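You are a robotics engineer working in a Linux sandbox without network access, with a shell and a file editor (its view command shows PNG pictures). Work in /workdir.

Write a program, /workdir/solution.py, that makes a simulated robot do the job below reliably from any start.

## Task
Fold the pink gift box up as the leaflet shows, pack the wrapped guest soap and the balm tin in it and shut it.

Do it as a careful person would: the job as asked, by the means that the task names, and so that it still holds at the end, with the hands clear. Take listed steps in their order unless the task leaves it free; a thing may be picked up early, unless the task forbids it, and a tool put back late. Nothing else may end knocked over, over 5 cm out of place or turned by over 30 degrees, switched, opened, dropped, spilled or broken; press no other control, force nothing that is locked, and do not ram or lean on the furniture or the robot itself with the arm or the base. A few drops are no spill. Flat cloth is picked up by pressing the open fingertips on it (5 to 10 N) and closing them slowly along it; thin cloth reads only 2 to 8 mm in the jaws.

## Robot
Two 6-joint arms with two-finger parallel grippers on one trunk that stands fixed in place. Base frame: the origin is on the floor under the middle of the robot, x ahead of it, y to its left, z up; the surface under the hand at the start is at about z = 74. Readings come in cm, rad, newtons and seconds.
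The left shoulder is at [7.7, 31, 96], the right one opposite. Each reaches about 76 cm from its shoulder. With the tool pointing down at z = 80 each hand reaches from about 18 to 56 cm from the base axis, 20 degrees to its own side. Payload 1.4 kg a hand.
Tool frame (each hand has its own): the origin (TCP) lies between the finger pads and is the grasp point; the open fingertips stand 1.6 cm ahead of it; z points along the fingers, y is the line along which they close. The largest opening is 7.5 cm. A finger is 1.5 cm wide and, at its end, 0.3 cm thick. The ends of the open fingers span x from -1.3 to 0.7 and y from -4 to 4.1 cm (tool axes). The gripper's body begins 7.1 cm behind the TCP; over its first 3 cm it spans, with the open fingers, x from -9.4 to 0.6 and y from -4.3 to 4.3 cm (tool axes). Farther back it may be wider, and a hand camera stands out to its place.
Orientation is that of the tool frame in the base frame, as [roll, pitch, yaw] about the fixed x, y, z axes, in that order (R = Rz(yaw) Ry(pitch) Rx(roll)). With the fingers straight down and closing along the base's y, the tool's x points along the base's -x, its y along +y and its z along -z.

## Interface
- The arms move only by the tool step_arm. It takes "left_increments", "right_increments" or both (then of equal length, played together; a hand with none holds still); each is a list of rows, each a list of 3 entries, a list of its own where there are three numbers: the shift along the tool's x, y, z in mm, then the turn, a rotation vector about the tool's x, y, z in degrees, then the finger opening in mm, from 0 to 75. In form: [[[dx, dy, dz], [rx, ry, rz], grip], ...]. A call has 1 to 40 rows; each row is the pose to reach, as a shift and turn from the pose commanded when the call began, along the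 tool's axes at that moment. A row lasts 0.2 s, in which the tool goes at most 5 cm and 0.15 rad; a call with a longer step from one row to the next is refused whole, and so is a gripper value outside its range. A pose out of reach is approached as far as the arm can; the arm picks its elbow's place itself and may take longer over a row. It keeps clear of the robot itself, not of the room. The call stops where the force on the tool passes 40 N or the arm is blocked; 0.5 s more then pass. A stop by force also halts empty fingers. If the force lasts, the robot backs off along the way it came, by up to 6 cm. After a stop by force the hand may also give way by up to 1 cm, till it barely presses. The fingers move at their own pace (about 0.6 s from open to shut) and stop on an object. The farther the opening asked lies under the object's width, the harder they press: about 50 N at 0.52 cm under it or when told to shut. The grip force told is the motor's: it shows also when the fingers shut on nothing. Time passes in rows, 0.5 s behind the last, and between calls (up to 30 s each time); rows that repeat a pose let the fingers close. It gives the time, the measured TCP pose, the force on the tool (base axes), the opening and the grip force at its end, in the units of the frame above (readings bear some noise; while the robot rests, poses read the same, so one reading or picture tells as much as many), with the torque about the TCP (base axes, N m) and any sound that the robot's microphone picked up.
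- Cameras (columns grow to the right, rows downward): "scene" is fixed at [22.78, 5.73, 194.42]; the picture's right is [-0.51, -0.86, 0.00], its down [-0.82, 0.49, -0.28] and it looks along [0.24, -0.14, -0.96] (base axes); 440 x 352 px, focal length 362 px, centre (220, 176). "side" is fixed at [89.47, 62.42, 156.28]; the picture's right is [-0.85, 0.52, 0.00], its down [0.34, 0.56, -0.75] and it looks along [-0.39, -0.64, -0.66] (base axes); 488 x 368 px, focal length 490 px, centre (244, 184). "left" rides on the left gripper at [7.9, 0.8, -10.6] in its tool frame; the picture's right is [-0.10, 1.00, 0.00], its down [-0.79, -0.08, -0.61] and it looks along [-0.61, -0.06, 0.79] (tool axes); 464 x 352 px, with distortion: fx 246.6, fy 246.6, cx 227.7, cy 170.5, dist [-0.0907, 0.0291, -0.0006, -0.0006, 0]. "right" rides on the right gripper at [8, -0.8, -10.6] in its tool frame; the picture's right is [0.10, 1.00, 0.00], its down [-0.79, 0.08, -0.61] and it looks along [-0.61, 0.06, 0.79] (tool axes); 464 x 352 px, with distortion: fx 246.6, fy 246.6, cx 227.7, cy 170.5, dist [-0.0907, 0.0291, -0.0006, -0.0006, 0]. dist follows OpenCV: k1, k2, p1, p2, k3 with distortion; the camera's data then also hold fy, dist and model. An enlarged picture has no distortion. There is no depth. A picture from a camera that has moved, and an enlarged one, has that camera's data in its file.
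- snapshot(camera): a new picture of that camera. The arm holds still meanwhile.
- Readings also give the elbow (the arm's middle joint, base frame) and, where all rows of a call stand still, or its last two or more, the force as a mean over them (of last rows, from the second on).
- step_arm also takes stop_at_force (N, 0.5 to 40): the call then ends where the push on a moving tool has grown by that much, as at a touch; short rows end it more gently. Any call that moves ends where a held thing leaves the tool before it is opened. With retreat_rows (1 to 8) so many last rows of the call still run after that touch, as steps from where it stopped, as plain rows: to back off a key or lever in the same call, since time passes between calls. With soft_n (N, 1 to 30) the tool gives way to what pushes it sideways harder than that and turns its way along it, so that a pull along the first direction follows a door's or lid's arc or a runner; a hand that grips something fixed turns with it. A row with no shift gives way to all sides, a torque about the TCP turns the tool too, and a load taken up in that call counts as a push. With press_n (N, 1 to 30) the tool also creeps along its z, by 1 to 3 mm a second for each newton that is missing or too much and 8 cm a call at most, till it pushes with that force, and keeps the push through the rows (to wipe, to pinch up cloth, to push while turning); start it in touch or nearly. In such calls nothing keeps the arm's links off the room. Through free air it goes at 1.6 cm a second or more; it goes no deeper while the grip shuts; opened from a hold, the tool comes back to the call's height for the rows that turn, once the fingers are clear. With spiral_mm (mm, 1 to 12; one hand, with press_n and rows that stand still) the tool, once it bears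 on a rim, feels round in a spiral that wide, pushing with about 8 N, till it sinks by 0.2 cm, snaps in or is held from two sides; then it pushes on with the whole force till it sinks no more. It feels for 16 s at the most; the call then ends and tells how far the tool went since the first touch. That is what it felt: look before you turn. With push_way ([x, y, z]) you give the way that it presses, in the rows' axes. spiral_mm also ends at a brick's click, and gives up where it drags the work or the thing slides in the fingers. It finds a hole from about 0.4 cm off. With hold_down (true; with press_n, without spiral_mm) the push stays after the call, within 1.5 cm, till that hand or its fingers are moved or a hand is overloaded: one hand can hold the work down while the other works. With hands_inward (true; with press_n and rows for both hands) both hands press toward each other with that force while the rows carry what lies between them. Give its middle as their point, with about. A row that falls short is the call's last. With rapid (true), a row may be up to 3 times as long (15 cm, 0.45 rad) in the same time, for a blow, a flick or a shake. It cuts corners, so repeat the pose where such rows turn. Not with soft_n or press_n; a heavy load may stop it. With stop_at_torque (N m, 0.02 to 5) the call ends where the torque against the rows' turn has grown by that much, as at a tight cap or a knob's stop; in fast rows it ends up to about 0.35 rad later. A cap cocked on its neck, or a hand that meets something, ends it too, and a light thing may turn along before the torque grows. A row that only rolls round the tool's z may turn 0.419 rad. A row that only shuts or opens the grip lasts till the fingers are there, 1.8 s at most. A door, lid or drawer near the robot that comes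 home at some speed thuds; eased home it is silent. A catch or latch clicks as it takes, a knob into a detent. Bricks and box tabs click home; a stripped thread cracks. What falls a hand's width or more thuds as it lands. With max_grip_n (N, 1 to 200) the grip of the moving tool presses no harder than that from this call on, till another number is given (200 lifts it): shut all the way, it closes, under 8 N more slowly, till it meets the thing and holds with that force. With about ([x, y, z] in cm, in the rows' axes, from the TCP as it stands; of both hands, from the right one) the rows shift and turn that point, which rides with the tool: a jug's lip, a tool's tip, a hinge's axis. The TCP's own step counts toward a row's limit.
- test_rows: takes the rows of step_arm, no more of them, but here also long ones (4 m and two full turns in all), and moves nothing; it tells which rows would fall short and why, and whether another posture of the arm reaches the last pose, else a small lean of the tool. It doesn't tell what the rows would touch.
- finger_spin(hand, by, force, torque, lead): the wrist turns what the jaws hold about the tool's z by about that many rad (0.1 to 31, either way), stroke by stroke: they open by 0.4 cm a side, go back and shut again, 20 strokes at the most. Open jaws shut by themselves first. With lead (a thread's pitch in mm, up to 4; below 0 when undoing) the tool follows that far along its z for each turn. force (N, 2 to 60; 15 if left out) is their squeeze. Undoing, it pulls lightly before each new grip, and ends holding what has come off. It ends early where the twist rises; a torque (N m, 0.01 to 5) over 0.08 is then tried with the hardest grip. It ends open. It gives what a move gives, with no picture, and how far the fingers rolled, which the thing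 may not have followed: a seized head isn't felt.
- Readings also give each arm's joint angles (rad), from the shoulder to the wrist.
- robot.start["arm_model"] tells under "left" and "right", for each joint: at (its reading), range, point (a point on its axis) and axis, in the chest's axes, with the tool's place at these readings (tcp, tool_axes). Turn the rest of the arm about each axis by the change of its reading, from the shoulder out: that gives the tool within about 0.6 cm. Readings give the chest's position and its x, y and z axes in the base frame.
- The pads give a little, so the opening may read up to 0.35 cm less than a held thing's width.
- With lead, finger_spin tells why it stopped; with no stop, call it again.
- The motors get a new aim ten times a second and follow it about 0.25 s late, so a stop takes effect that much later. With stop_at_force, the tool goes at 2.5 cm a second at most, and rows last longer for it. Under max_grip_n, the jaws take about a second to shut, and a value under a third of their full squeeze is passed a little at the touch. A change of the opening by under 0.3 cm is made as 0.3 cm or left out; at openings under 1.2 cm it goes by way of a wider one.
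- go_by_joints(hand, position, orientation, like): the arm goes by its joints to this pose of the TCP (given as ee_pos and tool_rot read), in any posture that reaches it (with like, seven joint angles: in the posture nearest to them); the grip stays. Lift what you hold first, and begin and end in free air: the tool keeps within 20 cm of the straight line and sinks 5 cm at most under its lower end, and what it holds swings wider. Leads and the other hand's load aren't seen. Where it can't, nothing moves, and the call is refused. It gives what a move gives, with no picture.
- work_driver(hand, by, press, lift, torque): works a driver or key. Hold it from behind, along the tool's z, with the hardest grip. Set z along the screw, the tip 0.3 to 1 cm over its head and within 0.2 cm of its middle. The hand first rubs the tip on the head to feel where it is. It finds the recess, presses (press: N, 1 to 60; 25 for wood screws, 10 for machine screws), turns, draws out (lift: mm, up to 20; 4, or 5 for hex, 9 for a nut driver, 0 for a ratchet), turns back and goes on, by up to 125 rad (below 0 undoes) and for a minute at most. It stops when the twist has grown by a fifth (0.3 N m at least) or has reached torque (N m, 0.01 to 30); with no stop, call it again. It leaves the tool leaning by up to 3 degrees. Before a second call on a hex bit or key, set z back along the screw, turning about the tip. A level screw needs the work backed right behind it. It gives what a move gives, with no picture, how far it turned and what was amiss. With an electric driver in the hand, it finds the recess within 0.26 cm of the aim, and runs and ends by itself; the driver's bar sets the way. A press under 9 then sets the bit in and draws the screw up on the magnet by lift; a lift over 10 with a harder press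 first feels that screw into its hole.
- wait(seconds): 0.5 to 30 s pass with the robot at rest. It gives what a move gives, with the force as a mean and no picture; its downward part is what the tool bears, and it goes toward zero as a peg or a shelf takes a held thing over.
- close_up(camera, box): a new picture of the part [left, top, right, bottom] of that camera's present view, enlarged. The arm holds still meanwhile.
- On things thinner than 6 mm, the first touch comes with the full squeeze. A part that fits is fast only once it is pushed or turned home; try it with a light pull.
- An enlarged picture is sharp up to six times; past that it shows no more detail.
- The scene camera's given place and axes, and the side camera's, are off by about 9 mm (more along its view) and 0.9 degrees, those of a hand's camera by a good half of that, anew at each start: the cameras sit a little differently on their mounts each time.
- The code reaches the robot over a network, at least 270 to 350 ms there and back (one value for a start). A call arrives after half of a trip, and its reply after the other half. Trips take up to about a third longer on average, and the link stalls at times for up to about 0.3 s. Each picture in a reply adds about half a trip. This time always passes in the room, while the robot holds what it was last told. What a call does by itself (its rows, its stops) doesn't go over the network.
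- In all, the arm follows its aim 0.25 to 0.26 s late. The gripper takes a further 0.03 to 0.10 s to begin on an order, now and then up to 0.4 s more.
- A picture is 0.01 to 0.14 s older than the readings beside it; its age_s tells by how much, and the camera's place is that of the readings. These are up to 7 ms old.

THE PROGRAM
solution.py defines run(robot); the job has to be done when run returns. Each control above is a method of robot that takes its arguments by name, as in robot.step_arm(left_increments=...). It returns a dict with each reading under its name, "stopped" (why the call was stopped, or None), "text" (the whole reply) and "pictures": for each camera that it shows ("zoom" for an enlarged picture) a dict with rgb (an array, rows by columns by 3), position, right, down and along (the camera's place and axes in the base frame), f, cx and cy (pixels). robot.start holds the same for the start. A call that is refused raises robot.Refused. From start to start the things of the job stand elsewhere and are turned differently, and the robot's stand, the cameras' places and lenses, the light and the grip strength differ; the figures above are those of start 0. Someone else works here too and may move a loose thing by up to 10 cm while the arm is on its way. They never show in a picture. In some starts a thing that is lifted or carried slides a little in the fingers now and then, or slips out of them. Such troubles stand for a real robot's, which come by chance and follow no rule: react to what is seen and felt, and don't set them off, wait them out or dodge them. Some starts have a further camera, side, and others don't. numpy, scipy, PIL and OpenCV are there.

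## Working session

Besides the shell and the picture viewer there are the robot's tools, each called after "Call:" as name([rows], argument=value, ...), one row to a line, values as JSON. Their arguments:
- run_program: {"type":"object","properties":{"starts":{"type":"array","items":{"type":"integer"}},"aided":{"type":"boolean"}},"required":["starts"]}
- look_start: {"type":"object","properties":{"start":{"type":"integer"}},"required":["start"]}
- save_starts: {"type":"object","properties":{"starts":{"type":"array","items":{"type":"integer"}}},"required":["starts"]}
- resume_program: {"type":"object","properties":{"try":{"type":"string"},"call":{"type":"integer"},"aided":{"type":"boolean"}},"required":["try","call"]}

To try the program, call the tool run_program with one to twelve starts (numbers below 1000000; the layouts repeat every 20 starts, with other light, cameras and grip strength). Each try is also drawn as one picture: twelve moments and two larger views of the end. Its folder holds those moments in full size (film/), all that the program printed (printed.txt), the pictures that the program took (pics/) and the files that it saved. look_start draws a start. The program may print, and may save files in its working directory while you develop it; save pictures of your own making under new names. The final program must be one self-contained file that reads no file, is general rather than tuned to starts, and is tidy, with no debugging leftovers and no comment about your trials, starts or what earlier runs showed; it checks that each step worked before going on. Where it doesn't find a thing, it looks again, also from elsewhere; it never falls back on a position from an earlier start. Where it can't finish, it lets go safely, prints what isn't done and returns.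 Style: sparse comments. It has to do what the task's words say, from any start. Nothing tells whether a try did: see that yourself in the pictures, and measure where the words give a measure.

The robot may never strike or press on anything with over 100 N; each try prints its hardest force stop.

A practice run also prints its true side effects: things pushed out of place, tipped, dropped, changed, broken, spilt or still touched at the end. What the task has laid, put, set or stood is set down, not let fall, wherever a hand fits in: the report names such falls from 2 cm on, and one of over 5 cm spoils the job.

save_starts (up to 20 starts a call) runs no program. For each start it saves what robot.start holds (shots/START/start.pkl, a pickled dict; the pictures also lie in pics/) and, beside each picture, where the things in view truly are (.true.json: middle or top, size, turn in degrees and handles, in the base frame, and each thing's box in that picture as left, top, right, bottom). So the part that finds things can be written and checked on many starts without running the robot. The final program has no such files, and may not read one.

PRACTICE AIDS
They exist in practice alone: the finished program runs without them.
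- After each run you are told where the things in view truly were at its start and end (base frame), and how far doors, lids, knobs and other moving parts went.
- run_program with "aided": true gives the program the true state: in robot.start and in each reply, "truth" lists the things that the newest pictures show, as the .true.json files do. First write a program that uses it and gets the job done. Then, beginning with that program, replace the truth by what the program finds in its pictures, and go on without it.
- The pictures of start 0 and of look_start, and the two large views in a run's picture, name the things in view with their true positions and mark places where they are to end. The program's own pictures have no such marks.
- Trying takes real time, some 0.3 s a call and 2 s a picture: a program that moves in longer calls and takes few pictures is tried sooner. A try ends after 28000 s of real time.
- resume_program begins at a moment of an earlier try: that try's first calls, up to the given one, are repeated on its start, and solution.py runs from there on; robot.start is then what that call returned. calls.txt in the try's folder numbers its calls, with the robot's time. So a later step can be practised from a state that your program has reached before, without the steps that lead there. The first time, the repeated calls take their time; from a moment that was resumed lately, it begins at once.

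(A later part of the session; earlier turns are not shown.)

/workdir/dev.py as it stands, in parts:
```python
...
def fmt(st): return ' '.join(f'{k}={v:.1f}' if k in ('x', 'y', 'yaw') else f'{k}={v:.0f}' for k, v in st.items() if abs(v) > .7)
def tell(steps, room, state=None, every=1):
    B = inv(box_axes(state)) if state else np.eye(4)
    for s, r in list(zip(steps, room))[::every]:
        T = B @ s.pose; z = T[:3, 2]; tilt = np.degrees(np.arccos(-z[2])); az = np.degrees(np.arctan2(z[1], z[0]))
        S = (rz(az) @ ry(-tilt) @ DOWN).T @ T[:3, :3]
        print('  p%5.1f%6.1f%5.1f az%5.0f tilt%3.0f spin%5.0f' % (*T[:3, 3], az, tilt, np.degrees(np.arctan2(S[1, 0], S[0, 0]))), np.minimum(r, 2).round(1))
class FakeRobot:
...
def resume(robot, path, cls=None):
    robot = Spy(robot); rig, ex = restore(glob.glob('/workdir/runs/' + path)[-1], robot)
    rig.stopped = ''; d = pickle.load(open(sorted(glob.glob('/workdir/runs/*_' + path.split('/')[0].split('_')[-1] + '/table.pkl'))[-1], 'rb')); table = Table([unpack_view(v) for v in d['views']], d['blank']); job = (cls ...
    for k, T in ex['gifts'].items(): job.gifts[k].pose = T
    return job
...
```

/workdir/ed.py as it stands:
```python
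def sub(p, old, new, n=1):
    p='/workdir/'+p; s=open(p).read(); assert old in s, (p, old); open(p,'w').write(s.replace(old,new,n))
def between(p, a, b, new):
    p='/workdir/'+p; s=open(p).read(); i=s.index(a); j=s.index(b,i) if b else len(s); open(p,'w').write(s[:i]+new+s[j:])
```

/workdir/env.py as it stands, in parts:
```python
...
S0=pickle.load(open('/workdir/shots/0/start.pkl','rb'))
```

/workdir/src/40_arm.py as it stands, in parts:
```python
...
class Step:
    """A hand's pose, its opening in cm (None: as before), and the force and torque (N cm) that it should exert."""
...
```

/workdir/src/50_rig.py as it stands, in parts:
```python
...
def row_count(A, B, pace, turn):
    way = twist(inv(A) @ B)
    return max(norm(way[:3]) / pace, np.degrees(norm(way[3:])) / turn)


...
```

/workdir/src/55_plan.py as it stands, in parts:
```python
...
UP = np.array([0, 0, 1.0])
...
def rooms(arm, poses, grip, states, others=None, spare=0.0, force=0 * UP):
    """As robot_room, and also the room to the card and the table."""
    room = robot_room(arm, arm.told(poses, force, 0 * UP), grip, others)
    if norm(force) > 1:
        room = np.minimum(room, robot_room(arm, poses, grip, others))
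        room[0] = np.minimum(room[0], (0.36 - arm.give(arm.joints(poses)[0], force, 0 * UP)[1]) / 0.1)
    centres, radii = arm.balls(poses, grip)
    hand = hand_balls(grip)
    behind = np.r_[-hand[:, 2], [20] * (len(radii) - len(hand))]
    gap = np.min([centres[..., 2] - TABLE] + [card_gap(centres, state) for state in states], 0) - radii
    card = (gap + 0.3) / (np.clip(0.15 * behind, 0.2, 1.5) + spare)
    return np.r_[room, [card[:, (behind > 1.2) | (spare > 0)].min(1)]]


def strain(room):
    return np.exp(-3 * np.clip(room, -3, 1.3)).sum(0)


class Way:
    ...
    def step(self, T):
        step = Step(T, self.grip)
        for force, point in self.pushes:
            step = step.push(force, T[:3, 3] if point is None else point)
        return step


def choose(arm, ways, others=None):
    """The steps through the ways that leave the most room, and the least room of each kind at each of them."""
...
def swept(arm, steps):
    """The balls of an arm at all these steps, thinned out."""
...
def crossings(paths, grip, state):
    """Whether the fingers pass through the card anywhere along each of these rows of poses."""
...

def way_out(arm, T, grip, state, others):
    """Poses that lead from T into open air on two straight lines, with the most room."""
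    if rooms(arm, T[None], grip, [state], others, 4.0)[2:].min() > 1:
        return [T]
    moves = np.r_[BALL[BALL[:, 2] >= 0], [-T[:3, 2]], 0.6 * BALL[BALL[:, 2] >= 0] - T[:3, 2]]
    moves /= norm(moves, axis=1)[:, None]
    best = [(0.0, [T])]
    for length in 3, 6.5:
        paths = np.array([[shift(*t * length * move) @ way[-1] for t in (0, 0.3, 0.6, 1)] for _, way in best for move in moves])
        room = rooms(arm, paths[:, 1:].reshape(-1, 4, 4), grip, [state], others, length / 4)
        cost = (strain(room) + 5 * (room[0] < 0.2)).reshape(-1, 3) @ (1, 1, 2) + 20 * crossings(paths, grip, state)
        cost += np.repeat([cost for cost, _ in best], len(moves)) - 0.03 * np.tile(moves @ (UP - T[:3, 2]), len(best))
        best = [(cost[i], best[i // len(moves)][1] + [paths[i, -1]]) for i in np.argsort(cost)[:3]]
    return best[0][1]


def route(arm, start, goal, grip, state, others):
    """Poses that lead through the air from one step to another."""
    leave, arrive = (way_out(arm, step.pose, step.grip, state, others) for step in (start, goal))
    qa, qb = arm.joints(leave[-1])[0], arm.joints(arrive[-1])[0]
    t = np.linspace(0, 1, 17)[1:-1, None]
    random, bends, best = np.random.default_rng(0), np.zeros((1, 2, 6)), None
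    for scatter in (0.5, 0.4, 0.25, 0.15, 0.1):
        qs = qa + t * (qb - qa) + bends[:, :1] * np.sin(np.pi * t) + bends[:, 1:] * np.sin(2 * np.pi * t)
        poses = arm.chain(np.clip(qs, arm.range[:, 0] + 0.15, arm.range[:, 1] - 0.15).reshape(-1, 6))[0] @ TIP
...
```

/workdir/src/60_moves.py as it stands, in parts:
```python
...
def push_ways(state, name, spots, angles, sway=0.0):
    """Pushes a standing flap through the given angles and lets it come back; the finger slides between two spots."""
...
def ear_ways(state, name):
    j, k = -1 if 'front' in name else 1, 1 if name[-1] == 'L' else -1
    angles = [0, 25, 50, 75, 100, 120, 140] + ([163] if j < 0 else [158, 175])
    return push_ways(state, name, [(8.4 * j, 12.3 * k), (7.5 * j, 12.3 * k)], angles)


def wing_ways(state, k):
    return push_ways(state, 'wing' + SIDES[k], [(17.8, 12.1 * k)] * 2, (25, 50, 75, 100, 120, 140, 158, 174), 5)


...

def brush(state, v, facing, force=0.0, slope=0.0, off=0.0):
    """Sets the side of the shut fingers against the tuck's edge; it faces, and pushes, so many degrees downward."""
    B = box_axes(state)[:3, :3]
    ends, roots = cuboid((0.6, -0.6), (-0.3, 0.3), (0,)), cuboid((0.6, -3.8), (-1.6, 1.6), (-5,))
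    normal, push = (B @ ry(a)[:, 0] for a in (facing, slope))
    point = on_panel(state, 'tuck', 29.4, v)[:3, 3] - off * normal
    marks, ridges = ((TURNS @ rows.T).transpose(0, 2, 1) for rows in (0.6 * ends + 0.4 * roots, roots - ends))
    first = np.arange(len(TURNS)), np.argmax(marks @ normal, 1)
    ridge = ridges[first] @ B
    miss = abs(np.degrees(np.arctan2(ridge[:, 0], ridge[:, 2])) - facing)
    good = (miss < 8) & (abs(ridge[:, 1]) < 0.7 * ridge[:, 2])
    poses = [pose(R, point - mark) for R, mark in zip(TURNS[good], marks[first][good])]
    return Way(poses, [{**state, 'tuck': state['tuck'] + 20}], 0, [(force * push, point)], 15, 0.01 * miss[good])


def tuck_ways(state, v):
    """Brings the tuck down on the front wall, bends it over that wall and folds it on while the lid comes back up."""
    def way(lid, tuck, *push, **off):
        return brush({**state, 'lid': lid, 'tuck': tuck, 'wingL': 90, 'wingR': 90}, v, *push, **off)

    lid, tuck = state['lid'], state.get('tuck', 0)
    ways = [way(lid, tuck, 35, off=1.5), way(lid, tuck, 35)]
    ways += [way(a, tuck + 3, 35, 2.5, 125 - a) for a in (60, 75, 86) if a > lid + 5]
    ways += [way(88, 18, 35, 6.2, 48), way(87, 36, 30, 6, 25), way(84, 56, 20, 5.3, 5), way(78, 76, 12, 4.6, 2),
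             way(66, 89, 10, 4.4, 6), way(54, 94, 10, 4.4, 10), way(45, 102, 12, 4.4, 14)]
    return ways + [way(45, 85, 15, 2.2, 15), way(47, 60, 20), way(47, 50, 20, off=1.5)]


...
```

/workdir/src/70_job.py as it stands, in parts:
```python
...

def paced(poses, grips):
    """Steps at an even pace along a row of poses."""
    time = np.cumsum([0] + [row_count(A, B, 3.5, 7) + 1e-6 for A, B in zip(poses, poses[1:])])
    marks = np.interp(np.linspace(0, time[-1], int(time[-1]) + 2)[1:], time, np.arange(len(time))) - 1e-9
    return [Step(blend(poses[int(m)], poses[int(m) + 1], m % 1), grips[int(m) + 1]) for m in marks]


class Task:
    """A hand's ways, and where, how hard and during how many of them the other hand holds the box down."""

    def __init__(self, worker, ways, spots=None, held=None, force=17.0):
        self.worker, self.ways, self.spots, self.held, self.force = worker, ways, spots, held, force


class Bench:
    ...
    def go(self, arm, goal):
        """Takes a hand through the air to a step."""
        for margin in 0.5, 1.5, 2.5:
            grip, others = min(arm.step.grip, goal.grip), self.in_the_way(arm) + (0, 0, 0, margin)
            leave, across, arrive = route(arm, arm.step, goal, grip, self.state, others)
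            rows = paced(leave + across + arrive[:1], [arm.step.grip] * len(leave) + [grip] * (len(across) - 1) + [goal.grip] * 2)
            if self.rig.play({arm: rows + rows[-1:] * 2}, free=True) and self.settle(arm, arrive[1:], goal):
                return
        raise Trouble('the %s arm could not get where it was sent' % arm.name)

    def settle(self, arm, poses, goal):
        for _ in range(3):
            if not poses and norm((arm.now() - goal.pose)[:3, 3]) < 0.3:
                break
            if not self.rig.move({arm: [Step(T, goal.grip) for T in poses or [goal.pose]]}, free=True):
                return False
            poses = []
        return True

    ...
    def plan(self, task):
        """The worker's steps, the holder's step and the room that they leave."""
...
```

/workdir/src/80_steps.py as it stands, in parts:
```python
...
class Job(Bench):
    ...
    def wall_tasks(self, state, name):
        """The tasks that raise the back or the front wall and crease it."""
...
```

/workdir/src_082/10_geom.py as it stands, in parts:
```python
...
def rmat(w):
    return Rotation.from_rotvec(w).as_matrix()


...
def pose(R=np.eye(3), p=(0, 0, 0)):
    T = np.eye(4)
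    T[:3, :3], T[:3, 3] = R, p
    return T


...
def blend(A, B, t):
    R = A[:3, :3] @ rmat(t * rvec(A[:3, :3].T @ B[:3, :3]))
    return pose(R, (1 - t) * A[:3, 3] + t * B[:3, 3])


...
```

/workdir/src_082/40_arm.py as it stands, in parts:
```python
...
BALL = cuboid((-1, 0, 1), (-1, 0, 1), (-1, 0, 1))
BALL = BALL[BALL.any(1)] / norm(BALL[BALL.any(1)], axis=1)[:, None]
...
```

```bash
cd /workdir; cat src/40_arm.py; sed -n 1,105p src/50_rig.py; cat dev.py mock.py
```

```text
# ---------------------------------------------------------------- the arms
# A hand's pose is that of the tool's axes at the middle of the fingertips.

TIP = shift(z=1.6)
BEAM = cuboid((-6, 16), (-43, 43), (82, 89.3))
SHOULDER = cuboid((0, 12), (25, 35), (89, 103))
MAST = cuboid((-6, 8), (-6, 6), (89, 170))
BALL = cuboid((-1, 0, 1), (-1, 0, 1), (-1, 0, 1))
BALL = BALL[BALL.any(1)] / norm(BALL[BALL.any(1)], axis=1)[:, None]

# Errors of an arm: joint zeros, sag under weight, base shift and tilt, camera shift and turn.
USUAL_ERROR = np.r_[np.zeros(6), 0.001, 0.001, 0.005, 0.011, np.zeros(11)]
ERROR_SPREAD = np.r_[[0.02] * 6, 0.003, 0.003, 0.01, 0.01, [0.4] * 3, [0.005] * 2, [0.8] * 3, [0.012] * 3]
JOINT_STIFFNESS = np.array([80, 80, 80, 10, 10, 10.0])
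MOST_GIVE = 0.29


class Step:
    """A hand's pose, its opening in cm (None: as before), and the force and torque (N cm) that it should exert."""

    def __init__(self, pose, grip=None, force=(0, 0, 0), torque=(0, 0, 0)):
        self.pose, self.grip, self.force, self.torque = pose, grip, np.array(force, float), np.array(torque, float)

    def toward(self, other, t):
        return Step(blend(self.pose, other.pose, t), self.grip + t * (other.grip - self.grip),
                    self.force + t * (other.force - self.force), self.torque + t * (other.torque - self.torque))

    def push(self, force, point):
        """The same step with a further force, exerted at that point."""
        return Step(self.pose, self.grip, self.force + force, self.torque + np.cross(point - self.pose[:3, 3], force))

    def placed(self, T):
        return Step(T @ self.pose, self.grip, T[:3, :3] @ self.force, T[:3, :3] @ self.torque)


def hand_hulls(width):
    """Convex parts of a hand in its own axes: fingers, body, motor, stalk and camera."""
    parts = []
    for k in (-1, 1):
        rings = [cuboid((x, 0.6), (k * width / 2, k * (width / 2 + thick)), (z,))
                 for z, x, thick in ((0, -0.6, 0.3), (-5, -3.8, 1.6), (-8.7, -8.5, 2.2))]
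        parts += [np.r_[rings[0], rings[1]], np.r_[rings[1], rings[2]]]
    return parts + [cuboid((-9.4, 0.6), (-4.3, 4.3), (-8.7, -12)), cuboid((-8, -0.8), (-3.6, 3.6), (-12, -19)),
                    cuboid((0, 8), (-1.3, 1.3), (-11.5, -14)), cuboid((6.5, 11), (-2.6, 2.6), (-11, -15.5))]


def hand_balls(width):
    """Balls that fill a hand, as rows of x, y, z and radius in its own axes."""
    balls = []
    for z in (-0.15, -0.9, -1.7, -2.7, -3.8, -5, -6.3, -7.6):
        r, x = (np.interp(-z, (0, 5, 8.7), values) for values in ((0.15, 0.8, 1.1), (-0.6, -3.8, -8.5)))
        balls += [(x, k * (width / 2 + r), z, r) for x in np.linspace(x + r, 0.6 - r, 2 + int(-z / 2.6)) for k in (-1, 1)]
    balls += [(*p, 1.8) for p in cuboid((-7.8, -4.4, -1), (-2.7, 0, 2.7), (-10.4,))]
    balls += [(x, 0, -12.6, 1.3) for x in (1.5, 3.5, 5.5)]
    return np.array(balls + [(8.7, 0, -13, 2.3), (-4.4, 0, -14, 3.8), (-4.4, 0, -18.2, 4)])


class Arm:
    """An arm's kinematics, its errors, its readings and the pose it was last told."""

    def __init__(self, start, name):
        self.name, self.side = name, 1 if name == 'left' else -1
        model = start['arm_model'][name]
        chest = pose(np.array(start['chest axes']).T, start['chest position'])
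        self.live = [i for i, axis in enumerate(model['axis']) if any(axis)]
        self.zero, self.range = np.array(model['at'])[self.live], np.array(model['range'])[self.live]
        self.points = apply(chest, np.array(model['point'])[self.live])
        axes = np.array(model['axis'])[self.live] @ chest[:3, :3].T
        self.axes = axes / norm(axes, axis=1)[:, None]
        self.skews = np.cross(np.eye(3), self.axes[:, None])
        self.home = chest @ pose(Rotation.from_matrix(np.array(model['tool_axes']).T).as_matrix(), model['tcp'])
        T, p, _ = self.chain(np.radians([0, 0, 90, 0, 90, 0]))
        self.shoulder, self.offset = np.r_[p[0, :2], p[1, 2]], p[1, 0] - p[0, 0]
        self.upper, self.fore, self.neck = norm(p[2] - p[1]), norm(p[3] - p[2]), p[4, 0] - p[3, 0]
        self.crook = np.arctan2(p[3, 2] - p[2, 2], p[3, 0] - p[2, 0])
        self.wrist = apply(inv(T @ TIP), p[3] + (self.neck, 0, 0))
        self.error = USUAL_ERROR.copy()
        self.note(start)
        self.mount = inv(self.read) @ camera_pose(start['pictures'][name])
        self.aim, self.step = self.read, Step(self.now(), self.width)

    def note(self, reply):
        self.q = np.array(reply[self.name + '_joint angles'])[self.live]
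        self.read = pose(Rotation.from_euler('xyz', reply[self.name + '_tool_rot']).as_matrix(),
                         reply[self.name + '_ee_pos'])
        self.width, self.force = reply[self.name + '_width'], np.array(reply[self.name + '_wrist_force'])

    def chain(self, q):
        """The tool's pose and each joint's point and axis, for one set of joint angles or many."""
        angles = (q - self.zero)[..., None, None]
        R = np.eye(3) + np.sin(angles) * self.skews + (1 - np.cos(angles)) * (self.skews @ self.skews)
        links = np.zeros(q.shape + (4, 4))
        links[..., :3, :3], links[..., 3, 3] = R, 1
        links[..., :3, 3] = self.points - (R @ self.points[..., None])[..., 0]
        for j in range(1, 6):
            links[..., j, :, :] = links[..., j - 1, :, :] @ links[..., j, :, :]
        points = (links[..., :3, :3] @ self.points[..., None])[..., 0] + links[..., :3, 3]
        return links[..., 5, :, :] @ self.home, points, (links[..., :3, :3] @ self.axes[..., None])[..., 0]

    def balls(self, poses, width):
        """Centres and radii of balls that fill the hand, the forearm and, with the last four, the upper arm at these poses."""
        hand, q = hand_balls(width), self.joints(poses)[0]
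        centres = spread(poses, hand[:, :3])
        swing, slope = -self.side * q[:, 0], np.cumsum(q[:, 1:4], 1)

        def toward(angle):
            return np.c_[np.sin(angle) * np.cos(swing), np.sin(angle) * np.sin(swing), np.cos(angle)]

        root = self.shoulder + self.offset * toward(0 * swing + np.pi / 2)
        upper = [root + t * self.upper * toward(slope[:, 0]) for t in (0.25, 0.5, 0.75, 1)]
        elbow = upper[-1] + 4 * toward(slope[:, 1] - np.pi / 2)
        wrist, motor = centres[:, -1] - self.neck * toward(slope[:, 2]), centres[:, -1] + 6.3 * toward(slope[:, 2] - np.pi / 2)
        links = [motor, (motor + wrist) / 2] + [wrist + t * (elbow - wrist) for t in np.linspace(0, 1, 7)]
        return np.concatenate([centres, np.stack(links + upper, 1)], 1), np.r_[hand[:, 3], 4.2, 3.5, [4.5] * 11]

    def joints(self, poses):
        """Joint angles for hand poses, and the room left to the limits in rad (below 0: out of reach)."""
        R = poses[..., :3, :3]
        w = poses[..., :3, 3] + R @ self.wrist - self.shoulder
        swing = np.arctan2(w[..., 1], w[..., 0])
        c, s = np.cos(swing)[..., None], np.sin(swing)[..., None]
        ahead, aside = c * R[..., 0, :] + s * R[..., 1, :], c * R[..., 1, :] - s * R[..., 0, :]
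        pitch = np.arctan2(-R[..., 2, 2], ahead[..., 2])
        pitch = np.where(pitch < -np.pi / 2, pitch + 2 * np.pi, pitch)
        r = np.hypot(w[..., 0], w[..., 1]) - self.offset - self.neck * np.cos(pitch)
        z = w[..., 2] + self.neck * np.sin(pitch)
        span = np.hypot(r, z)
        bend = np.arccos(np.clip((span ** 2 - self.upper ** 2 - self.fore ** 2) / (2 * self.upper * self.fore), -1, 1))
        lean = np.arctan2(r, z) - np.arctan2(self.fore * np.sin(bend), self.upper + self.fore * np.cos(bend))
        q = np.stack([-self.side * swing, lean, bend + self.crook, pitch - lean - bend - self.crook + np.pi / 2,
                      np.pi / 2 + self.side * np.arcsin(np.clip(aside[..., 2], -1, 1)),
                      self.side * np.arctan2(-aside[..., 0], aside[..., 1])], -1)
        room = np.minimum(q - self.range[:, 0], self.range[:, 1] - q).min(-1)
        return q, np.minimum(room, (self.upper + self.fore - 0.5 - span) / 10)

    def loads(self, q):
        """Rough torques of the arm's own weight on its joints, but for the first and the last."""
        T, p, axes = self.chain(q)
        hand = spread(T, np.array([[-4.35, 0, -9]]))
        centres = np.concatenate([(p[..., 1:3, :] + p[..., 2:4, :]) / 2, p[..., 4:, :], hand], -2)
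        borne = np.triu(np.ones((4, 5))) * (1.3, 1.0, 0.45, 0.4, 0.7)
        levers = borne @ centres - borne.sum(1)[:, None] * p[..., 1:5, :]
        return np.sum(np.cross(levers, (0, 0, -0.0981)) * axes[..., 1:5, :], -1)

    def sag(self, q, error, loads=None):
        """How far the joints truly are from their readings."""
        loads = self.loads(q) if loads is None else loads
        return error[:6] + (error[6:10] * loads) @ np.eye(6)[1:5]

    def base(self, error):
        return shift(*error[10:13]) @ about(self.shoulder, rmat([*error[13:15], 0]))

    def true_tool(self, q, error, loads=None):
        return self.base(error) @ self.chain(q + self.sag(q, error, loads))[0]

    def now(self):
        """Where the hand truly is."""
        return self.true_tool(self.q, self.error) @ inv(self.chain(self.q)[0]) @ self.read @ TIP

    def camera(self):
        return self.now() @ inv(TIP) @ self.mount @ nudge(self.error[15:])

    def give(self, q, force, torque):
        """How far the joints yield under a load at the fingertips, and how far that turns the hand."""
        T, points, axes = self.chain(q)
        give = (np.cross(axes, (T @ TIP)[..., None, :3, 3] - points) @ force + axes @ torque) / 100 / JOINT_STIFFNESS
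        return give, norm((give[..., None] * axes).sum(-2), axis=-1)

    def told(self, poses, force, torque):
        """The hand poses to command so that the hand truly comes to these, exerting that force and torque."""
        q = self.joints(inv(self.base(self.error)) @ poses)[0]
        q = q - self.sag(q, self.error)
        give, turn = self.give(q, force, torque)
        give /= np.maximum(1, turn / MOST_GIVE)[..., None]
        return self.chain(q + give)[0] @ inv(self.true_tool(q, self.error)) @ poses

    def order(self, step):
        return self.told(step.pose, step.force, step.torque) @ inv(TIP)

    def forget_aim(self):
        self.aim, self.step = self.read, Step(self.now(), self.step.grip)

    def hulls(self, own_view=False):
        T = self.now()
        parts = [apply(T, part) for part in hand_hulls(self.width)]
        if own_view:
            return parts[:5]
        _, p, axes = self.chain(self.q)
        crook = p[2] - 4 * np.cross(axes[2], p[3] - p[2]) / self.fore
        p = [p[1], p[2], crook, p[3], apply(T, self.wrist), p[4] + (p[4] - apply(T, self.wrist)) / 4]
        return parts + [np.r_[a + 5.5 * BALL, b + 5.5 * BALL] for a, b in zip(p, p[1:])]


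def hand_points(width):
    parts = hand_hulls(width)
    return np.concatenate([np.unique((p[:, None] + p[None]).reshape(-1, 3) / 2, axis=0) for p in parts])


HAND = hand_points(7.5)


def beam_gap(poses):
    """The room between hands at these poses and the beam or what stands on it."""
    points = np.einsum('...ij,nj->...ni', poses[..., :3, :3], HAND) + poses[..., None, :3, 3]
    points[..., 1] = abs(points[..., 1])
    return np.min([norm(np.maximum(0, np.maximum(block.min(0) - points, points - block.max(0))), axis=-1).min(-1)
                   for block in (BEAM, SHOULDER, MAST)], 0)


def row_count(A, B, pace, turn):
    way = twist(inv(A) @ B)
    return max(norm(way[:3]) / pace, np.degrees(norm(way[3:])) / turn)


def lowest(T):
    return apply(T, HAND)[:, 2].min() - TABLE


class Rig:
    """Moves the arms and takes pictures, allowing for the errors of arms and cameras."""

    def __init__(self, robot):
        self.robot = robot
        self.left, self.right = self.arms = Arm(robot.start, 'left'), Arm(robot.start, 'right')
        scene = robot.start['pictures']['scene']
        self.scene_picture, self.scene_pose = scene, camera_pose(scene)
        self.heard = self.stopped = ''

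    def other(self, arm):
        return self.right if arm is self.left else self.left

    def play(self, rows, free=False, **options):
        """Runs a row of steps with each arm; False if the motion was cut short."""
        orders = {arm: [(arm.aim, arm.step.grip)] for arm in rows}
        for i in range(max(len(steps) for steps in rows.values())):
            steps = {arm: r[min(i, len(r) - 1)] for arm, r in rows.items()}
            ends = {arm: (orders[arm][-1][0], arm.order(step)) for arm, step in steps.items()}
            count = int(max(row_count(*e, 4.7, 8.2) for e in ends.values())) + 1
            for arm, step in steps.items():
                orders[arm] += [(blend(*ends[arm], (n + 1) / count), step.grip) for n in range(count)]
                arm.step = step
        for first in range(1, len(orders[arm]), 40):
            arguments = dict(options)
            for arm, all_rows in orders.items():
                part = all_rows[first:first + 40]
                ways = [(twist(inv(arm.aim) @ T), grip) for T, grip in part]
                arguments[arm.name + '_increments'] = [
                    [(10 * w[:3]).tolist(), np.degrees(w[3:]).tolist(), float(np.clip(10 * grip, 0, 75))]
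                    for w, grip in ways]
                arm.aim = part[-1][0]
            reply = self.robot.step_arm(**arguments)
            self.heard, self.stopped = self.heard + reply['text'], reply['stopped'] or ''
            for arm in self.arms:
                arm.note(reply)
            if reply['stopped'] or 'out of reach' in reply['text']:
                for arm in orders:
                    arm.forget_aim()
                return False
        for arm in orders if free else ():
            arm.aim = blend(arm.aim, arm.read, 0.6)
        return True

    def move(self, paths, pace=2.0, turn=6.0, hold=1, **options):
        """Takes each hand through its steps on straight lines, in time with the other hand."""
        rows = {arm: [arm.step] for arm in paths}
        for i in range(max(len(path) for path in paths.values())):
            legs = {}
            for arm, path in paths.items():
                a, b = rows[arm][-1], path[min(i, len(path) - 1)]
                legs[arm] = a, Step(b.pose, a.grip if b.grip is None else b.grip, b.force, b.torque)
            count = int(max(max(row_count(a.pose, b.pose, pace, turn), norm(a.force - b.force) / 2.5)
                            for a, b in legs.values())) + 1
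            for arm, (a, b) in legs.items():
                rows[arm] += [a.toward(b, (n + 1) / count) for n in range(count)]
        return self.play({arm: r[1:] + r[-1:] * hold for arm, r in rows.items()}, **options)

    def route(self, arm, goal, clear):
        """Poses that lead through the air to the goal, with the hand that high over the table on the way."""
        def raised(T, height):
            best = T
            for rise in np.arange(1, height - lowest(T) + 1):
                for back in range(12):
                    inward = (arm.shoulder - T[:3, 3]) * (1, 1, 0)
                    higher = shift(*(inward / norm(inward) * back + (0, 0, rise))) @ T
                    if arm.joints(higher)[1] > 0.02:
                        best = higher
                        break
            return best

        start = arm.step.pose
        for height in np.arange(clear, 36, 3):
            a, b = raised(start, height), raised(goal, height)
            qa, qb = arm.joints(a)[0], arm.joints(b)[0]
            across = [arm.chain(qa + t * (qb - qa))[0] @ TIP for t in np.linspace(0, 1, 9)[1:-1]]
            ends = min(beam_gap(start), beam_gap(goal), 2.5)
            if beam_gap(np.array(across)).min() >= ends and min(map(lowest, across)) > clear - 2:
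                break
        return [a, *across, b, goal]
# ---- development harness (not part of the final program)
import pickle, os, sys, time
np.set_printoptions(precision=2, suppress=True, linewidth=170)
GIFT_NAMES = {'soap': 'wrapped guest soap', 'tin': 'balm tin'}
def say(*a, **k):
    with open('log.txt', 'a') as f: print(*a, **k, file=f)
class Spy:
    def __init__(s, robot):
        s._r = robot; s.start = robot.start; s.Refused = robot.Refused; s.n = 0; s.T = {}; s.log = []; s.clock = 0; s.seen(robot.start)
    def seen(s, r):
        for t in r.get('truth', []) or []: s.T[t['name'].replace('pink gift box', 'box').strip()] = dict(t, n=s.n)
        s.clock = r.get('clock', s.clock)
    def __getattr__(s, name):
        def f(**kw):
            r = getattr(s._r, name)(**kw); s.n += 1; s.seen(r); s.last = r
            if name in ('step_arm', 'wait'):
                for l in r['text'].split('\n'):
                    if l.strip() and not l.startswith(('clock', 'left_', 'right_', 'chest', 'right joints', 'left joints')) and 'so far' not in l: say(f' [{s.n}]>>', l.replace('out of reach, approached as far as the arm can','OOR').replace('; the commanded pose is now the measured one','')[:110], end=' ')
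            if 'box' in s.T:
                with open('trace.txt', 'a') as f: f.write(f"{s.n} {s.clock:.0f} {name} " + fmt(s.truth()) + ''.join(' | %s %s %.0f' % (k[-4:], np.array(s.T[k]['centre']), s.T[k]['yaw']) for k in GIFT_NAMES.values() if k in s.T) + ''.join(' | %s w%.2f g%.0f %s' % (a, r.get(a + '_width', 0), r.get(a + '_gripper_force', 0), np.array(r.get(a + '_ee_pos', [0])).round(1)) for a in ('left', 'right')) + '\n')
            return r
        return f
    def angles(s):
        short = lambda k: k[4:].replace('left ', 'L').replace('right ', 'R').replace(' wall', '').replace('wall ', '').replace('front ear', 'fe').replace('back ear', 'be').replace('lid ', '').replace(' flap', '')
        return ' '.join(f"{short(k)}={t['now']:.0f}" + ('?' if t['n'] < s.n - 1 else '') for k, t in s.T.items() if 'now' in t and abs(t['now']) > .7)
    def truth(s):
        b = s.T['box']; st = dict(x=b['centre'][0], y=b['centre'][1], yaw=wrap(b['yaw'] + 90))
        for k, t in s.T.items():
            if 'now' in t:
                w = k[4:].split(); side = {'left': 'L', 'right': 'R'}.get(w[0], '')
                if side: w = w[1:]
                nm = ' '.join(w[:2]) if 'ear' in w else 'top' if 'top' in w else 'wing' if 'wing' in w else 'tuck' if 'tuck' in w else w[0]
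                if nm + side in PANELS: st[nm + side] = t['now']
        F = panel_frames(dict(st, x=0, y=0, yaw=0)); A = [0j]; B = [complex(*b['centre'][:2])]
        for k, i, c in (('lid', 'lid', (17.92, 0)), ('left inner wall', 'innerL', (0, 19.66)), ('right inner wall', 'innerR', (0, -19.66)), ('left outer wall', 'outerL', (0, 12.24)), ('right outer wall', 'outerR', (0, -12.24)), ('front wall', 'front', (-9.05, 0)), ('back wall', 'back', (9.05, 0))):
            t = s.T.get('box ' + k)
            if t and t['n'] == b['n'] and i in ('outerL', 'outerR', 'front', 'back'): A.append(complex(*apply(F[NAMES.index(i)], (*c, 0))[:2])); B.append(complex(*t['centre'][:2]))
        if len(A) > 2:
            A = np.array(A); B = np.array(B); r = np.sum((B - B.mean()) * np.conj(A - A.mean())); st['yaw'] += np.clip(wrap(np.degrees(np.angle(r)) - st['yaw']), -.5, .5)
        return st
    def box(s):
        st = s.truth(); T = s.T['gauge']['T'] @ box_axes(st)
        return dict(st, x=T[0, 3], y=T[1, 3], yaw=np.degrees(np.arctan2(T[1, 0], T[0, 0])))
    def set_gauge(s, box): s.T['gauge'] = dict(T=box_axes(box) @ inv(box_axes(s.truth())))
def freeze(o):
    d = dict(o.__dict__); d.pop('robot', None); d.pop('rig', None); d.pop('table', None); return d
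def ck_key(rig): return ' '.join('%.2f' % v for a in rig.arms for v in np.insert(a.q, 2, 0))
def checkpoint(name, rig, **extra):
    arms = [dict(freeze(a), step=a.step.__dict__) for a in rig.arms]
    d = {k: v for k, v in freeze(rig).items() if k not in ('left', 'right', 'arms')}
    pickle.dump(dict(arms=arms, rig=d, extra=extra, n=rig.robot.n, T=rig.robot.T), open(f'ck_{name}.pkl', 'wb'))
    open(f'ck_{name}.key', 'w').write(ck_key(rig))
    pass
def restore(path, robot):
    c = pickle.load(open(path, 'rb')); rig = Rig.__new__(Rig); rig.__dict__.update(c['rig']); rig.robot = robot
    arms = []
    for d in c['arms']:
        a = Arm.__new__(Arm); a.__dict__.update(d); a.step = Step(**a.step); a.skews = np.cross(np.eye(3), a.axes[:, None]); arms.append(a)
    rig.left, rig.right = rig.arms = tuple(arms); robot.n = c['n']; robot.T = {**c['T'], **robot.T}
    return rig, c['extra']
def tipin(arm, state): return (inv(box_axes(state)) @ arm.now())[:3, 3]
def fmt(st): return ' '.join(f'{k}={v:.1f}' if k in ('x', 'y', 'yaw') else f'{k}={v:.0f}' for k, v in st.items() if abs(v) > .7)
def tell(steps, room, state=None, every=1):
    B = inv(box_axes(state)) if state else np.eye(4)
    for s, r in list(zip(steps, room))[::every]:
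        T = B @ s.pose; z = T[:3, 2]; tilt = np.degrees(np.arccos(-z[2])); az = np.degrees(np.arctan2(z[1], z[0]))
        S = (rz(az) @ ry(-tilt) @ DOWN).T @ T[:3, :3]
        print('  p%5.1f%6.1f%5.1f az%5.0f tilt%3.0f spin%5.0f' % (*T[:3, 3], az, tilt, np.degrees(np.arctan2(S[1, 0], S[0, 0]))), np.minimum(r, 2).round(1))
class FakeRobot:
    Refused = Exception
    def __init__(s, st): s.start = st

def thaw(cls, d):
    o = cls.__new__(cls); o.__dict__.update(d); return o
def pack_view(v): return dict(rgb=v.rgb, T=v.T, f=v.f, dist=v.dist, cx=v.centre[0] + .5, cy=v.centre[1] + .5, hidden=v.hidden)
def unpack_view(d):
    v = View(d, d['T']); v.hidden = d['hidden']; return v
def short(k): return k.replace('front ear', 'fe').replace('back ear', 'be').replace('outer', 'o').replace('inner', 'i').replace('top', 't').replace('wing', 'w')
def diff(a, b, tol=1.5): return ' '.join(f'{k}={v:.1f}' if k in PLACE else f'{short(k)}={v:.0f}' for k, v in a.items() if abs(v - b.get(k, 0)) > (.3 if k in 'xy' else tol))
def errors(st, truth):
    e = {k: st[k] - truth[k] for k in st}
    for k in 'LR': e['top' + k] += e.pop('inner' + k)
    return ' '.join(f'{short(k)}{v:+.1f}' if k in PLACE else f'{short(k)}{v:+.0f}' for k, v in e.items() if abs(v) > (.35 if k in 'xy' else 1.3 if k == 'yaw' else 5 if k in ('front', 'back', 'lid') else 14))
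class Dev(Job):
    use_truth = False; stop = None; tag = ''
    def true_state(s): return {**dict.fromkeys(NAMES[1:], 0.), **s.rig.robot.box()}
    def track(s, views, free):
        rec = dict(tag=s.tag, seen=s.seen, expected=s.state, truth=s.true_state(), views=[pack_view(v) for v in views], free=list(free))
        st, clear = Job.track(s, views, free); n = s.rig.robot.n; bad = errors(st, rec['truth'])
        if len(views) > 1 and (bad or not clear or s.keep): pickle.dump(rec, open(f'obs_{n:04d}.pkl', 'wb'))
        if len(views) > 1 and (bad or not clear): say(f'\n   err{n}', bad, '' if clear else 'UNCLEAR', end='')
        return st, clear
    keep = False; last = None
    def observe(s):
        r = s.rig.robot; before = s.last or s.seen; Job.observe(s); truth = s.last = s.true_state()
        if s.use_truth: s.state = s.seen = truth
        say('\n  =>', diff(truth, before), f'[n{r.n} t{r.clock:.0f}]'); s.ck()
    def has_moved(s):
        old = s.state; m = Job.has_moved(s)
        if m: say('MOVED', diff(s.state, old), 'err', errors(s.state, s.true_state()), end=' ')
        return m
    def true_gifts(s):
        r = s.rig.robot
        return {k: r.T['gauge']['T'] @ pose(rz(r.T[n]['yaw']), np.r_[r.T[n]['centre'][:2], r.T[n]['foot_top_z'][0]]) for k, n in GIFT_NAMES.items() if n in r.T}
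    def spot(s, gift, views, centre, reach, cell=.25):
        ok = Job.spot(s, gift, views, centre, reach, cell); T = s.true_gifts().get(gift.name, np.eye(4))
        say('spot', (gift.pose - T)[:2, 3].round(1) if ok else 'NONE', end=' ')
        if not ok or norm((gift.pose - T)[:2, 3]) > .7: pickle.dump(dict(name=gift.name, truth=s.true_state(), views=[pack_view(v) for v in views], gifts=s.true_gifts(), centre=centre), open(f'gift_{s.rig.robot.n:04d}.pkl', 'wb'))
        return ok
    def next_step(s):
        n = Job.next_step(s); s.tag = n and n[0].__name__ + ' ' + n[1]
        if s.stop and s.tag and s.tag.startswith(s.stop): raise Trouble('stop')
        if n and getattr(s, 'said', None) != (s.tag, s.rig.robot.n): s.said = (s.tag, s.rig.robot.n); say('#', s.tag, end=' ')
        return n
    def drag(s, place): say('drag', np.round(place), end=' '); Job.drag(s, place)
    def carry(s, place): say('carry', np.round(place), end=' '); Job.carry(s, place)
    def begin(s, task):
        room = s.plan(task)[2]; say('room', room[:-1].min(0).round(1), room[-1].round(1), end=' '); return Job.begin(s, task)
    def follow(s, worker, steps, pace=.8, feel=False):
        s.following = (worker, s.true_state())
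        try: Job.follow(s, worker, steps, pace, feel)
        finally: s.following = None
    following = None
    def must(s, paths, **o):
        try: Job.must(s, paths, **o)
        finally:
            if s.following:
                t = s.true_state(); name = s.tag.split(' ', 1)[1]; keys = {'inner': ['outer' + name[-1], 'top' + name[-1], name], 'lid': ['lid', 'tuck'], 'tuck': ['lid', 'tuck']}.get(name.rstrip('LR'), [name])
                say('/'.join('%.0f' % t[k] for k in keys), end=' ')
    def back_off(s): say('\n  !! back off', end=' '); Job.back_off(s)
    def ck(s):
        d = {k: v for k, v in s.__dict__.items() if k in ('state', 'seen', 'done', 'tries')}
        checkpoint(f'{s.rig.robot.n:04d}', s.rig, job=d, gifts={k: g.pose for k, g in s.gifts.items()})
def resume(robot, path, cls=None):
    robot = Spy(robot); rig, ex = restore(glob.glob('/workdir/runs/' + path)[-1], robot)
    rig.stopped = ''; d = pickle.load(open(sorted(glob.glob('/workdir/runs/*_' + path.split('/')[0].split('_')[-1] + '/table.pkl'))[-1], 'rb')); table = Table([unpack_view(v) for v in d['views']], d['blank']); job = (cls or Dev)(rig, ex['job']['state'], table); job.__dict__.update(ex['job'])
    for k, T in ex['gifts'].items(): job.gifts[k].pose = T
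    return job
def fresh(robot, cls=None):
    robot = Spy(robot); rig = Rig(robot); T0 = globals()['Table']
    def Tab(views, blank): pickle.dump(dict(views=[pack_view(v) for v in views], blank=blank), open('table.pkl', 'wb')); return T0(views, blank)
    globals()['Table'] = Tab; blank, table = survey(rig); globals()['Table'] = T0
    robot.set_gauge(blank); say('cal', fmt(blank), 'gauge', twist(robot.T['gauge']['T']), 'n', robot.n)
    job = (cls or Dev)(rig, blank, table); job.ck(); return job
def finish(job):
    try: job.run(); print('DONE', end=' '); job.withdraw()
    except Trouble as t: print('FAILED', t, end=' ')
    print(job.tag, f't={job.rig.robot.clock:.0f} n={job.rig.robot.n} cpu={time.process_time():.0f}', {k: v for k, v in job.tries.items() if v > 1})
import glob
def auto_resume(robot, run='*', cls=None):
    q = np.array([*robot.start['left_joint angles'], *robot.start['right_joint angles']])
    fs = sorted(glob.glob(f'/workdir/runs/{run}/ck_*.key'))[::-1]; f = min(fs, key=lambda f: round(abs(np.array(open(f).read().split(), float) - q).max(), 2))
    say('resumed', f); return resume(robot, f[len('/workdir/runs/'):-3] + 'pkl', cls)
# kinematic dry run: python mock.py RUN/ck_x.pkl [ex]   (catches Python errors only)
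exec(open('/workdir/env.py').read())
os.makedirs('/tmp/mock',exist_ok=True); os.chdir('/tmp/mock'); os.system('rm -rf /tmp/mock/*')
class Mock:
    Refused=Exception
    def __init__(s): s.start=S0; s.t=0
    def reply(s,**k):
        r=dict(clock=s.t,text='',stopped=None,pictures={**S0['pictures'],'zoom':S0['pictures']['scene']})
        for a in job.rig.arms:
            T=a.aim; q=a.joints(T@TIP)[0]; T=a.chain(q)[0]; g=a.step.grip
            if g==0 and 'pack' in (job.tag or ''): g=job.gifts[job.tag[5:]].size[1]
            r.update({a.name+'_joint angles':np.insert(q,2,0),a.name+'_ee_pos':T[:3,3],a.name+'_tool_rot':Rotation.from_matrix(T[:3,:3]).as_euler('xyz'),a.name+'_width':g,a.name+'_wrist_force':[0,0,0]})
        if 'lock' in (job.tag or ''): r['text']='click click'
        return r
    def step_arm(s,**k): s.t+=1; r=s.reply(); r['pictures']={}; return r
    snapshot=close_up=wait=reply
class Dry(Dev):
    def true_state(s): return dict(s.state)
    def ck(s): ck_key(s.rig)
job=resume(Mock(),sys.argv[1],Dry)
finish(job); print(open('log.txt').read()[-int(sys.argv[2]) if len(sys.argv)>2 else -1500:])
```

```bash
cd /workdir; cat t46.py; cat env.py; python - <<'EOF'
from ed import *
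sub('src/60_moves.py',"[(8.4 * j, 12.3 * k), (7.5 * j, 12.3 * k)]","[(7.2 * j, 12.7 * k), (7.5 * j, 12.3 * k)]")
sub('src/60_moves.py',"[(17.8, 12.1 * k)] * 2, (25, 50, 75, 100, 120, 140, 158, 174), 5)","[(17.1, 12.0 * k)] * 2, (25, 50, 75, 100, 120, 140, 158, 174), max(5, 6 - state['lid']))")
sub('src/55_plan.py',"card = (gap + 0.3) / (np.clip","card = (gap + 0.3 * (spare == 0)) / (np.clip")
between('src/55_plan.py','def way_out(','def route(','''def way_out(arm, T, grip, state, others):
    """Poses that lead from T into open air on a few straight lines, with the most room."""
    best = [(0.0, [T])]
    for length in 2, 3, 5:
        if rooms(arm, best[0][1][-1][None], grip, [state], others, 4.0)[2:].min() > 0.9:
            break
        paths = []
        for _, (*_, end) in best:
            moves = np.r_[BALL[BALL[:, 2] >= 0], [-end[:3, 2]], 0.6 * BALL[BALL[:, 2] >= 0] - end[:3, 2]]
            moves *= length / norm(moves, axis=1)[:, None]
            shares = np.linspace(0, 1, 4)
            for turn in np.r_[[0 * UP], 0.05 * length * np.array([np.cross(UP, end[:3, 2])])]:
                paths += [[pose(R @ end[:3, :3], end[:3, 3] + t * move) for t, R in zip(shares, rmat(np.outer(shares, turn)))]
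                          for move in moves]
        paths = np.array(paths)
        room = rooms(arm, paths[:, 1:].reshape(-1, 4, 4), grip, [state], others, length / 3)
        cost = (strain(room) + 3 * (room[0] < 0.15) + 30 * np.clip(0.2 - room[3], 0, 0.5)).reshape(-1, 3) @ (1, 1, 2)
        cost += 20 * crossings(paths, grip, state) - 0.01 * (paths[:, -1, :3, 3] - T[:3, 3]) @ (UP - T[:3, 2])
        cost += np.repeat([cost for cost, _ in best], len(paths) // len(best))
        best = [(cost[i], best[i * len(best) // len(paths)][1] + [paths[i, -1]]) for i in np.argsort(cost)[:5]]
    return best[0][1]


''')
EOF
```

```text
# replay planning from a checkpoint: prints the least card room along each played path
exec(open('/workdir/env.py').read())
os.makedirs('/tmp/mock',exist_ok=True); os.chdir('/tmp/mock')
job=resume(FakeRobot(S0),sys.argv[1]); N=int(sys.argv[2]); every=int(sys.argv[3]) if len(sys.argv)>3 else 3
class P(Exception): pass
n=[0]
def play(rows,**k):
    n[0]+=1
    for arm,r in rows.items():
        out=[]
        for s in r:
            c,rad=arm.balls(s.pose[None],s.grip); g=card_gap(c,job.state)[0]-rad; i=np.argmin(g); out.append((g[i],i,s,apply(inv(box_axes(job.state)),c[0,i])))
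        print(n[0],arm.name,len(r),' '.join('%.1f'%o[0] for o in out[-30:]))
        g,i,s,p=min(out,key=lambda o:o[0]); print('   least ball',i,p.round(1),'tip',apply(inv(box_axes(job.state)),r[-1].pose[:3,3]).round(1),'z',(box_axes(job.state)[:3,:3].T@r[-1].pose[:3,2]).round(2))
        arm.step=r[-1]; arm.now=(lambda T:lambda:T)(r[-1].pose)
    if n[0]>=N: raise P
    return True
job.rig.play=play; job.confirm=lambda:None
st,name=job.next_step(); print(fmt(job.state))
try: st(name)
except P: pass
import glob,pickle,json,time,re,os,sys
for f in sorted(glob.glob('/workdir/src/[1-9]*.py')): exec(open(f).read())
exec(open('/workdir/dbg.py').read()); exec(open('/workdir/dev.py').read())
S0=pickle.load(open('/workdir/shots/0/start.pkl','rb'))
```

```bash
cd /workdir; export OMP_NUM_THREADS=1 OPENBLAS_NUM_THREADS=1; python - <<'EOF'
from ed import *
p='src/70_job.py'
between(p,'def paced(','class Task','''def paced(poses, grips, paces):
    """Steps along a row of poses, at a pace for each leg."""
    time = np.cumsum([0] + [row_count(A, B, pace, 7) + 1e-6 for A, B, pace in zip(poses, poses[1:], paces)])
    marks = np.interp(np.linspace(0, time[-1], int(time[-1]) + 2)[1:], time, np.arange(len(time))) - 1e-9
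    return [Step(blend(poses[int(m)], poses[int(m) + 1], m % 1), grips[int(m) + 1]) for m in marks]


''')
sub(p,'''            rows = paced(leave + across + arrive[:1], [arm.step.grip] * len(leave) + [grip] * (len(across) - 1) + [goal.grip] * 2)
''','''            grips = [arm.step.grip] * len(leave) + [grip] * (len(across) - 1) + [goal.grip] * 2
            rows = paced(leave + across + arrive[:1], grips, [1.2] * (len(leave) - 1) + [3.2] * (len(across) + 1))
''')
sub(p,"for T in poses or [goal.pose]]}, free=True)","for T in poses or [goal.pose]]}, pace=1.2, free=True)")
EOF
for c in 082_start1/ck_0432 082_start3/ck_0657 082_start1/ck_0296; do python t46.py $c.pkl 4 | cut -c1-170; done
```

```text
front=74 back=72 lid=4 tuck=1 front earL=87 back earL=92 topL=1 front earR=86 back earR=-17 x=38.9 y=-21.0
1 left 17 23.9 22.6 21.0 19.4 17.9 16.4 15.1 13.9 12.6 11.4 10.0 9.0 7.5 6.2 5.0 5.0 5.0
   least ball 2 [-2.6  8.2 12. ] tip [-2.2  7.9 12. ] z [ 0.2  -0.35 -0.91]
2 left 11 4.2 3.5 2.9 2.4 2.1 2.0 1.8 1.7 1.7 1.7 1.7
   least ball 23 [-1.   7.2  8. ] tip [0.  5.  2.8] z [ 0.2  -0.35 -0.91]
3 right 20 21.0 19.9 18.8 17.6 16.3 15.1 14.1 13.0 11.4 9.8 8.1 6.3 5.4 4.8 4.5 4.4 5.0 4.9 4.9 4.9
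   least ball 1 [  7.8 -18.2  10.9] tip [  8.  -18.5   6.5] z [ 0.16  0.58 -0.79]
4 right 11 4.1 3.3 2.6 2.0 1.5 1.4 1.5 1.5 0.7 -0.1 -0.1
   least ball 11 [  8.3 -13.2   1.9] tip [  8.8 -12.    0.8] z [ 0.23  0.84 -0.5 ]
front=88 back=88 lid=2 tuck=1 front earL=90 back earL=90 outerL=90 topL=80 innerL=99 front earR=87 back earR=88 wingR=1 outerR=45 topR=6 innerR=1 x=38.6 y=-18.9
1 left 59 35.3 36.5 35.6 34.5 33.3 33.6 33.3 32.8 31.7 31.4 30.9 30.0 29.0 27.7 25.7 23.5 21.1 18.5 15.9 13.4 10.9 8.5 6.6 6.3 7.1 7.7 7.9 5.3 5.3 5.3
   least ball 2 [-7.4  8.  12.7] tip [-6.   7.5 12.8] z [ 0.02 -0.46 -0.89]
2 left 6 4.4 3.5 2.6 2.0 1.4 1.4
   least ball 2 [-7.3  6.4  7.9] tip [-5.9  6.   8. ] z [ 0.03 -0.5  -0.87]
3 right 18 14.6 13.8 13.0 12.2 11.3 10.5 9.7 8.9 8.1 7.3 6.6 5.9 5.3 4.9 4.6 4.6 4.6 4.6
   least ball 3 [ -7.7 -22.9  12.2] tip [ -7.3 -23.4  11.7] z [ 0.2   0.61 -0.77]
4 right 11 4.0 3.3 2.8 2.3 1.9 1.8 1.7 1.6 1.5 1.5 1.5
   least ball 3 [ -1.3 -17.6   7.1] tip [ -0.8 -17.9   6.5] z [ 0.28  0.85 -0.45]
front=86 back=78 lid=4 tuck=1 front earL=-8 back earL=-17 front earR=-8 back earR=-17 x=38.8 y=-20.6
1 right 9 18.3 15.8 13.6 11.8 10.2 8.6 6.5 6.5 6.5
   least ball 1 [-2.  -5.8 12.5] tip [-1.7 -6.2 12.3] z [ 0.08  0.14 -0.99]
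2 right 11 5.7 5.1 4.8 4.3 4.0 3.6 3.2 2.8 2.5 1.8 1.8
   least ball 61 [ 2.9 -3.  22.1] tip [ 0.  -5.   2.8] z [ 0.1   0.18 -0.98]
3 left 12 24.5 21.8 19.0 16.2 13.5 12.6 11.7 8.9 6.3 5.2 5.2 5.2
   least ball 2 [-5.1 18.8  6.4] tip [-4.7 18.8  6.3] z [ 0.17 -0.63 -0.75]
4 left 11 4.6 4.0 3.2 2.5 1.8 1.8 1.2 1.2 0.7 0.1 0.1
   least ball 9 [-7.  14.   2.7] tip [-7.9 12.4  1.5] z [ 0.23 -0.84 -0.5 ]
```

```bash
cd /workdir; export OMP_NUM_THREADS=1 OPENBLAS_NUM_THREADS=1; python - <<'EOF'
from ed import *
sub('src/60_moves.py',"""    angles = [0, 25, 50, 75, 100, 120, 140] + ([163] if j < 0 else [158, 175])
    return push_ways(state, name, [(7.2 * j, 12.7 * k), (7.5 * j, 12.3 * k)], angles)""",
"""    angles, first = ([163], (-7.2, 12.7 * k)) if j < 0 else ([158, 175], (8.4, 12.3 * k))
    return push_ways(state, name, [first, (7.5 * j, 12.3 * k)], [0, 25, 50, 75, 100, 120, 140] + angles)""")
sub('src/60_moves.py','''def tuck_ways(state, v):''','''def lean_ways(state, v):
    """Bends the lid back while the back wall is held down, so that it will lean away from the side walls."""
    def way(lid, force=0.0, off=0.0):
        return brush({**state, 'back': 150, 'lid': lid, 'tuck': state['tuck'] - 2 * force}, v, -40, force, -60 - lid, off, -10)

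    now = state['lid']
    return [way(now, off=2), way(now), way(-10, 1.4), way(-20, 1.6), way(-28, 1.6), way(-14, 0.5), way(-6), way(-6, off=2)]


def tuck_ways(state, v):''')
sub('src/60_moves.py',"slope=0.0, off=0.0):","slope=0.0, off=0.0, yields=20):")
sub('src/60_moves.py',"state['tuck'] + 20}]","state['tuck'] + yields}]")
EOF
cat > t47.py <<'EOF'
exec(open('/workdir/env.py').read())
os.makedirs('/tmp/mock',exist_ok=True); os.chdir('/tmp/mock')
for ck in sys.argv[1:]:
    job=resume(FakeRobot(S0),ck); st=job.state; print(fmt(st))
    task=job.wall_tasks(st,'back')[-1]; steps,hold,room=job.plan(task)
    tell(steps[task.held:task.held+2],room[task.held:],st)
    for v in (-4,0,4):
        s,r=choose(job.left,lean_ways(st,v),swept(job.right,steps[task.held:task.held+1])); print(v); tell(s,r,st,2)
EOF
python t47.py 082_start1/ck_0148.pkl
```

```text
back=44 lid=4 tuck=1 x=39.7 y=-16.2 yaw=-88.5
  p -0.4   0.0  4.1 az  178 tilt 24 spin  108 [2. 2. 2. 2.]
  p -0.7   0.0  3.5 az  178 tilt 24 spin  108 [2. 2. 2. 2.]
-4
  p-15.6  -4.2  7.2 az   13 tilt 72 spin  -39 [1.8 2.  2.  1.8]
  p-11.6  -4.2 12.2 az   13 tilt 72 spin  -39 [2. 2. 2. 2.]
  p -7.5  -4.2 15.6 az   13 tilt 72 spin  -39 [2. 2. 2. 2.]
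  p-12.6  -4.2 11.0 az   13 tilt 72 spin  -39 [2. 2. 2. 2.]
0
  p-15.6   0.1  7.2 az   28 tilt 72 spin  -42 [1.4 2.  2.  2. ]
  p-11.6   0.1 12.2 az   28 tilt 72 spin  -42 [2. 2. 2. 2.]
  p -7.5   0.1 15.6 az   28 tilt 72 spin  -42 [2. 2. 2. 2.]
  p-12.5   0.1 11.0 az   28 tilt 72 spin  -42 [2. 2. 2. 2.]
4
  p-15.6   4.1  7.2 az   28 tilt 72 spin  -42 [1.9 2.  2.  2. ]
  p-11.6   4.1 12.2 az   28 tilt 72 spin  -42 [2. 2. 2. 2.]
  p -7.5   4.1 15.6 az   28 tilt 72 spin  -42 [2. 2. 2. 2.]
  p-12.5   4.1 11.0 az   28 tilt 72 spin  -42 [2. 2. 2. 2.]
```

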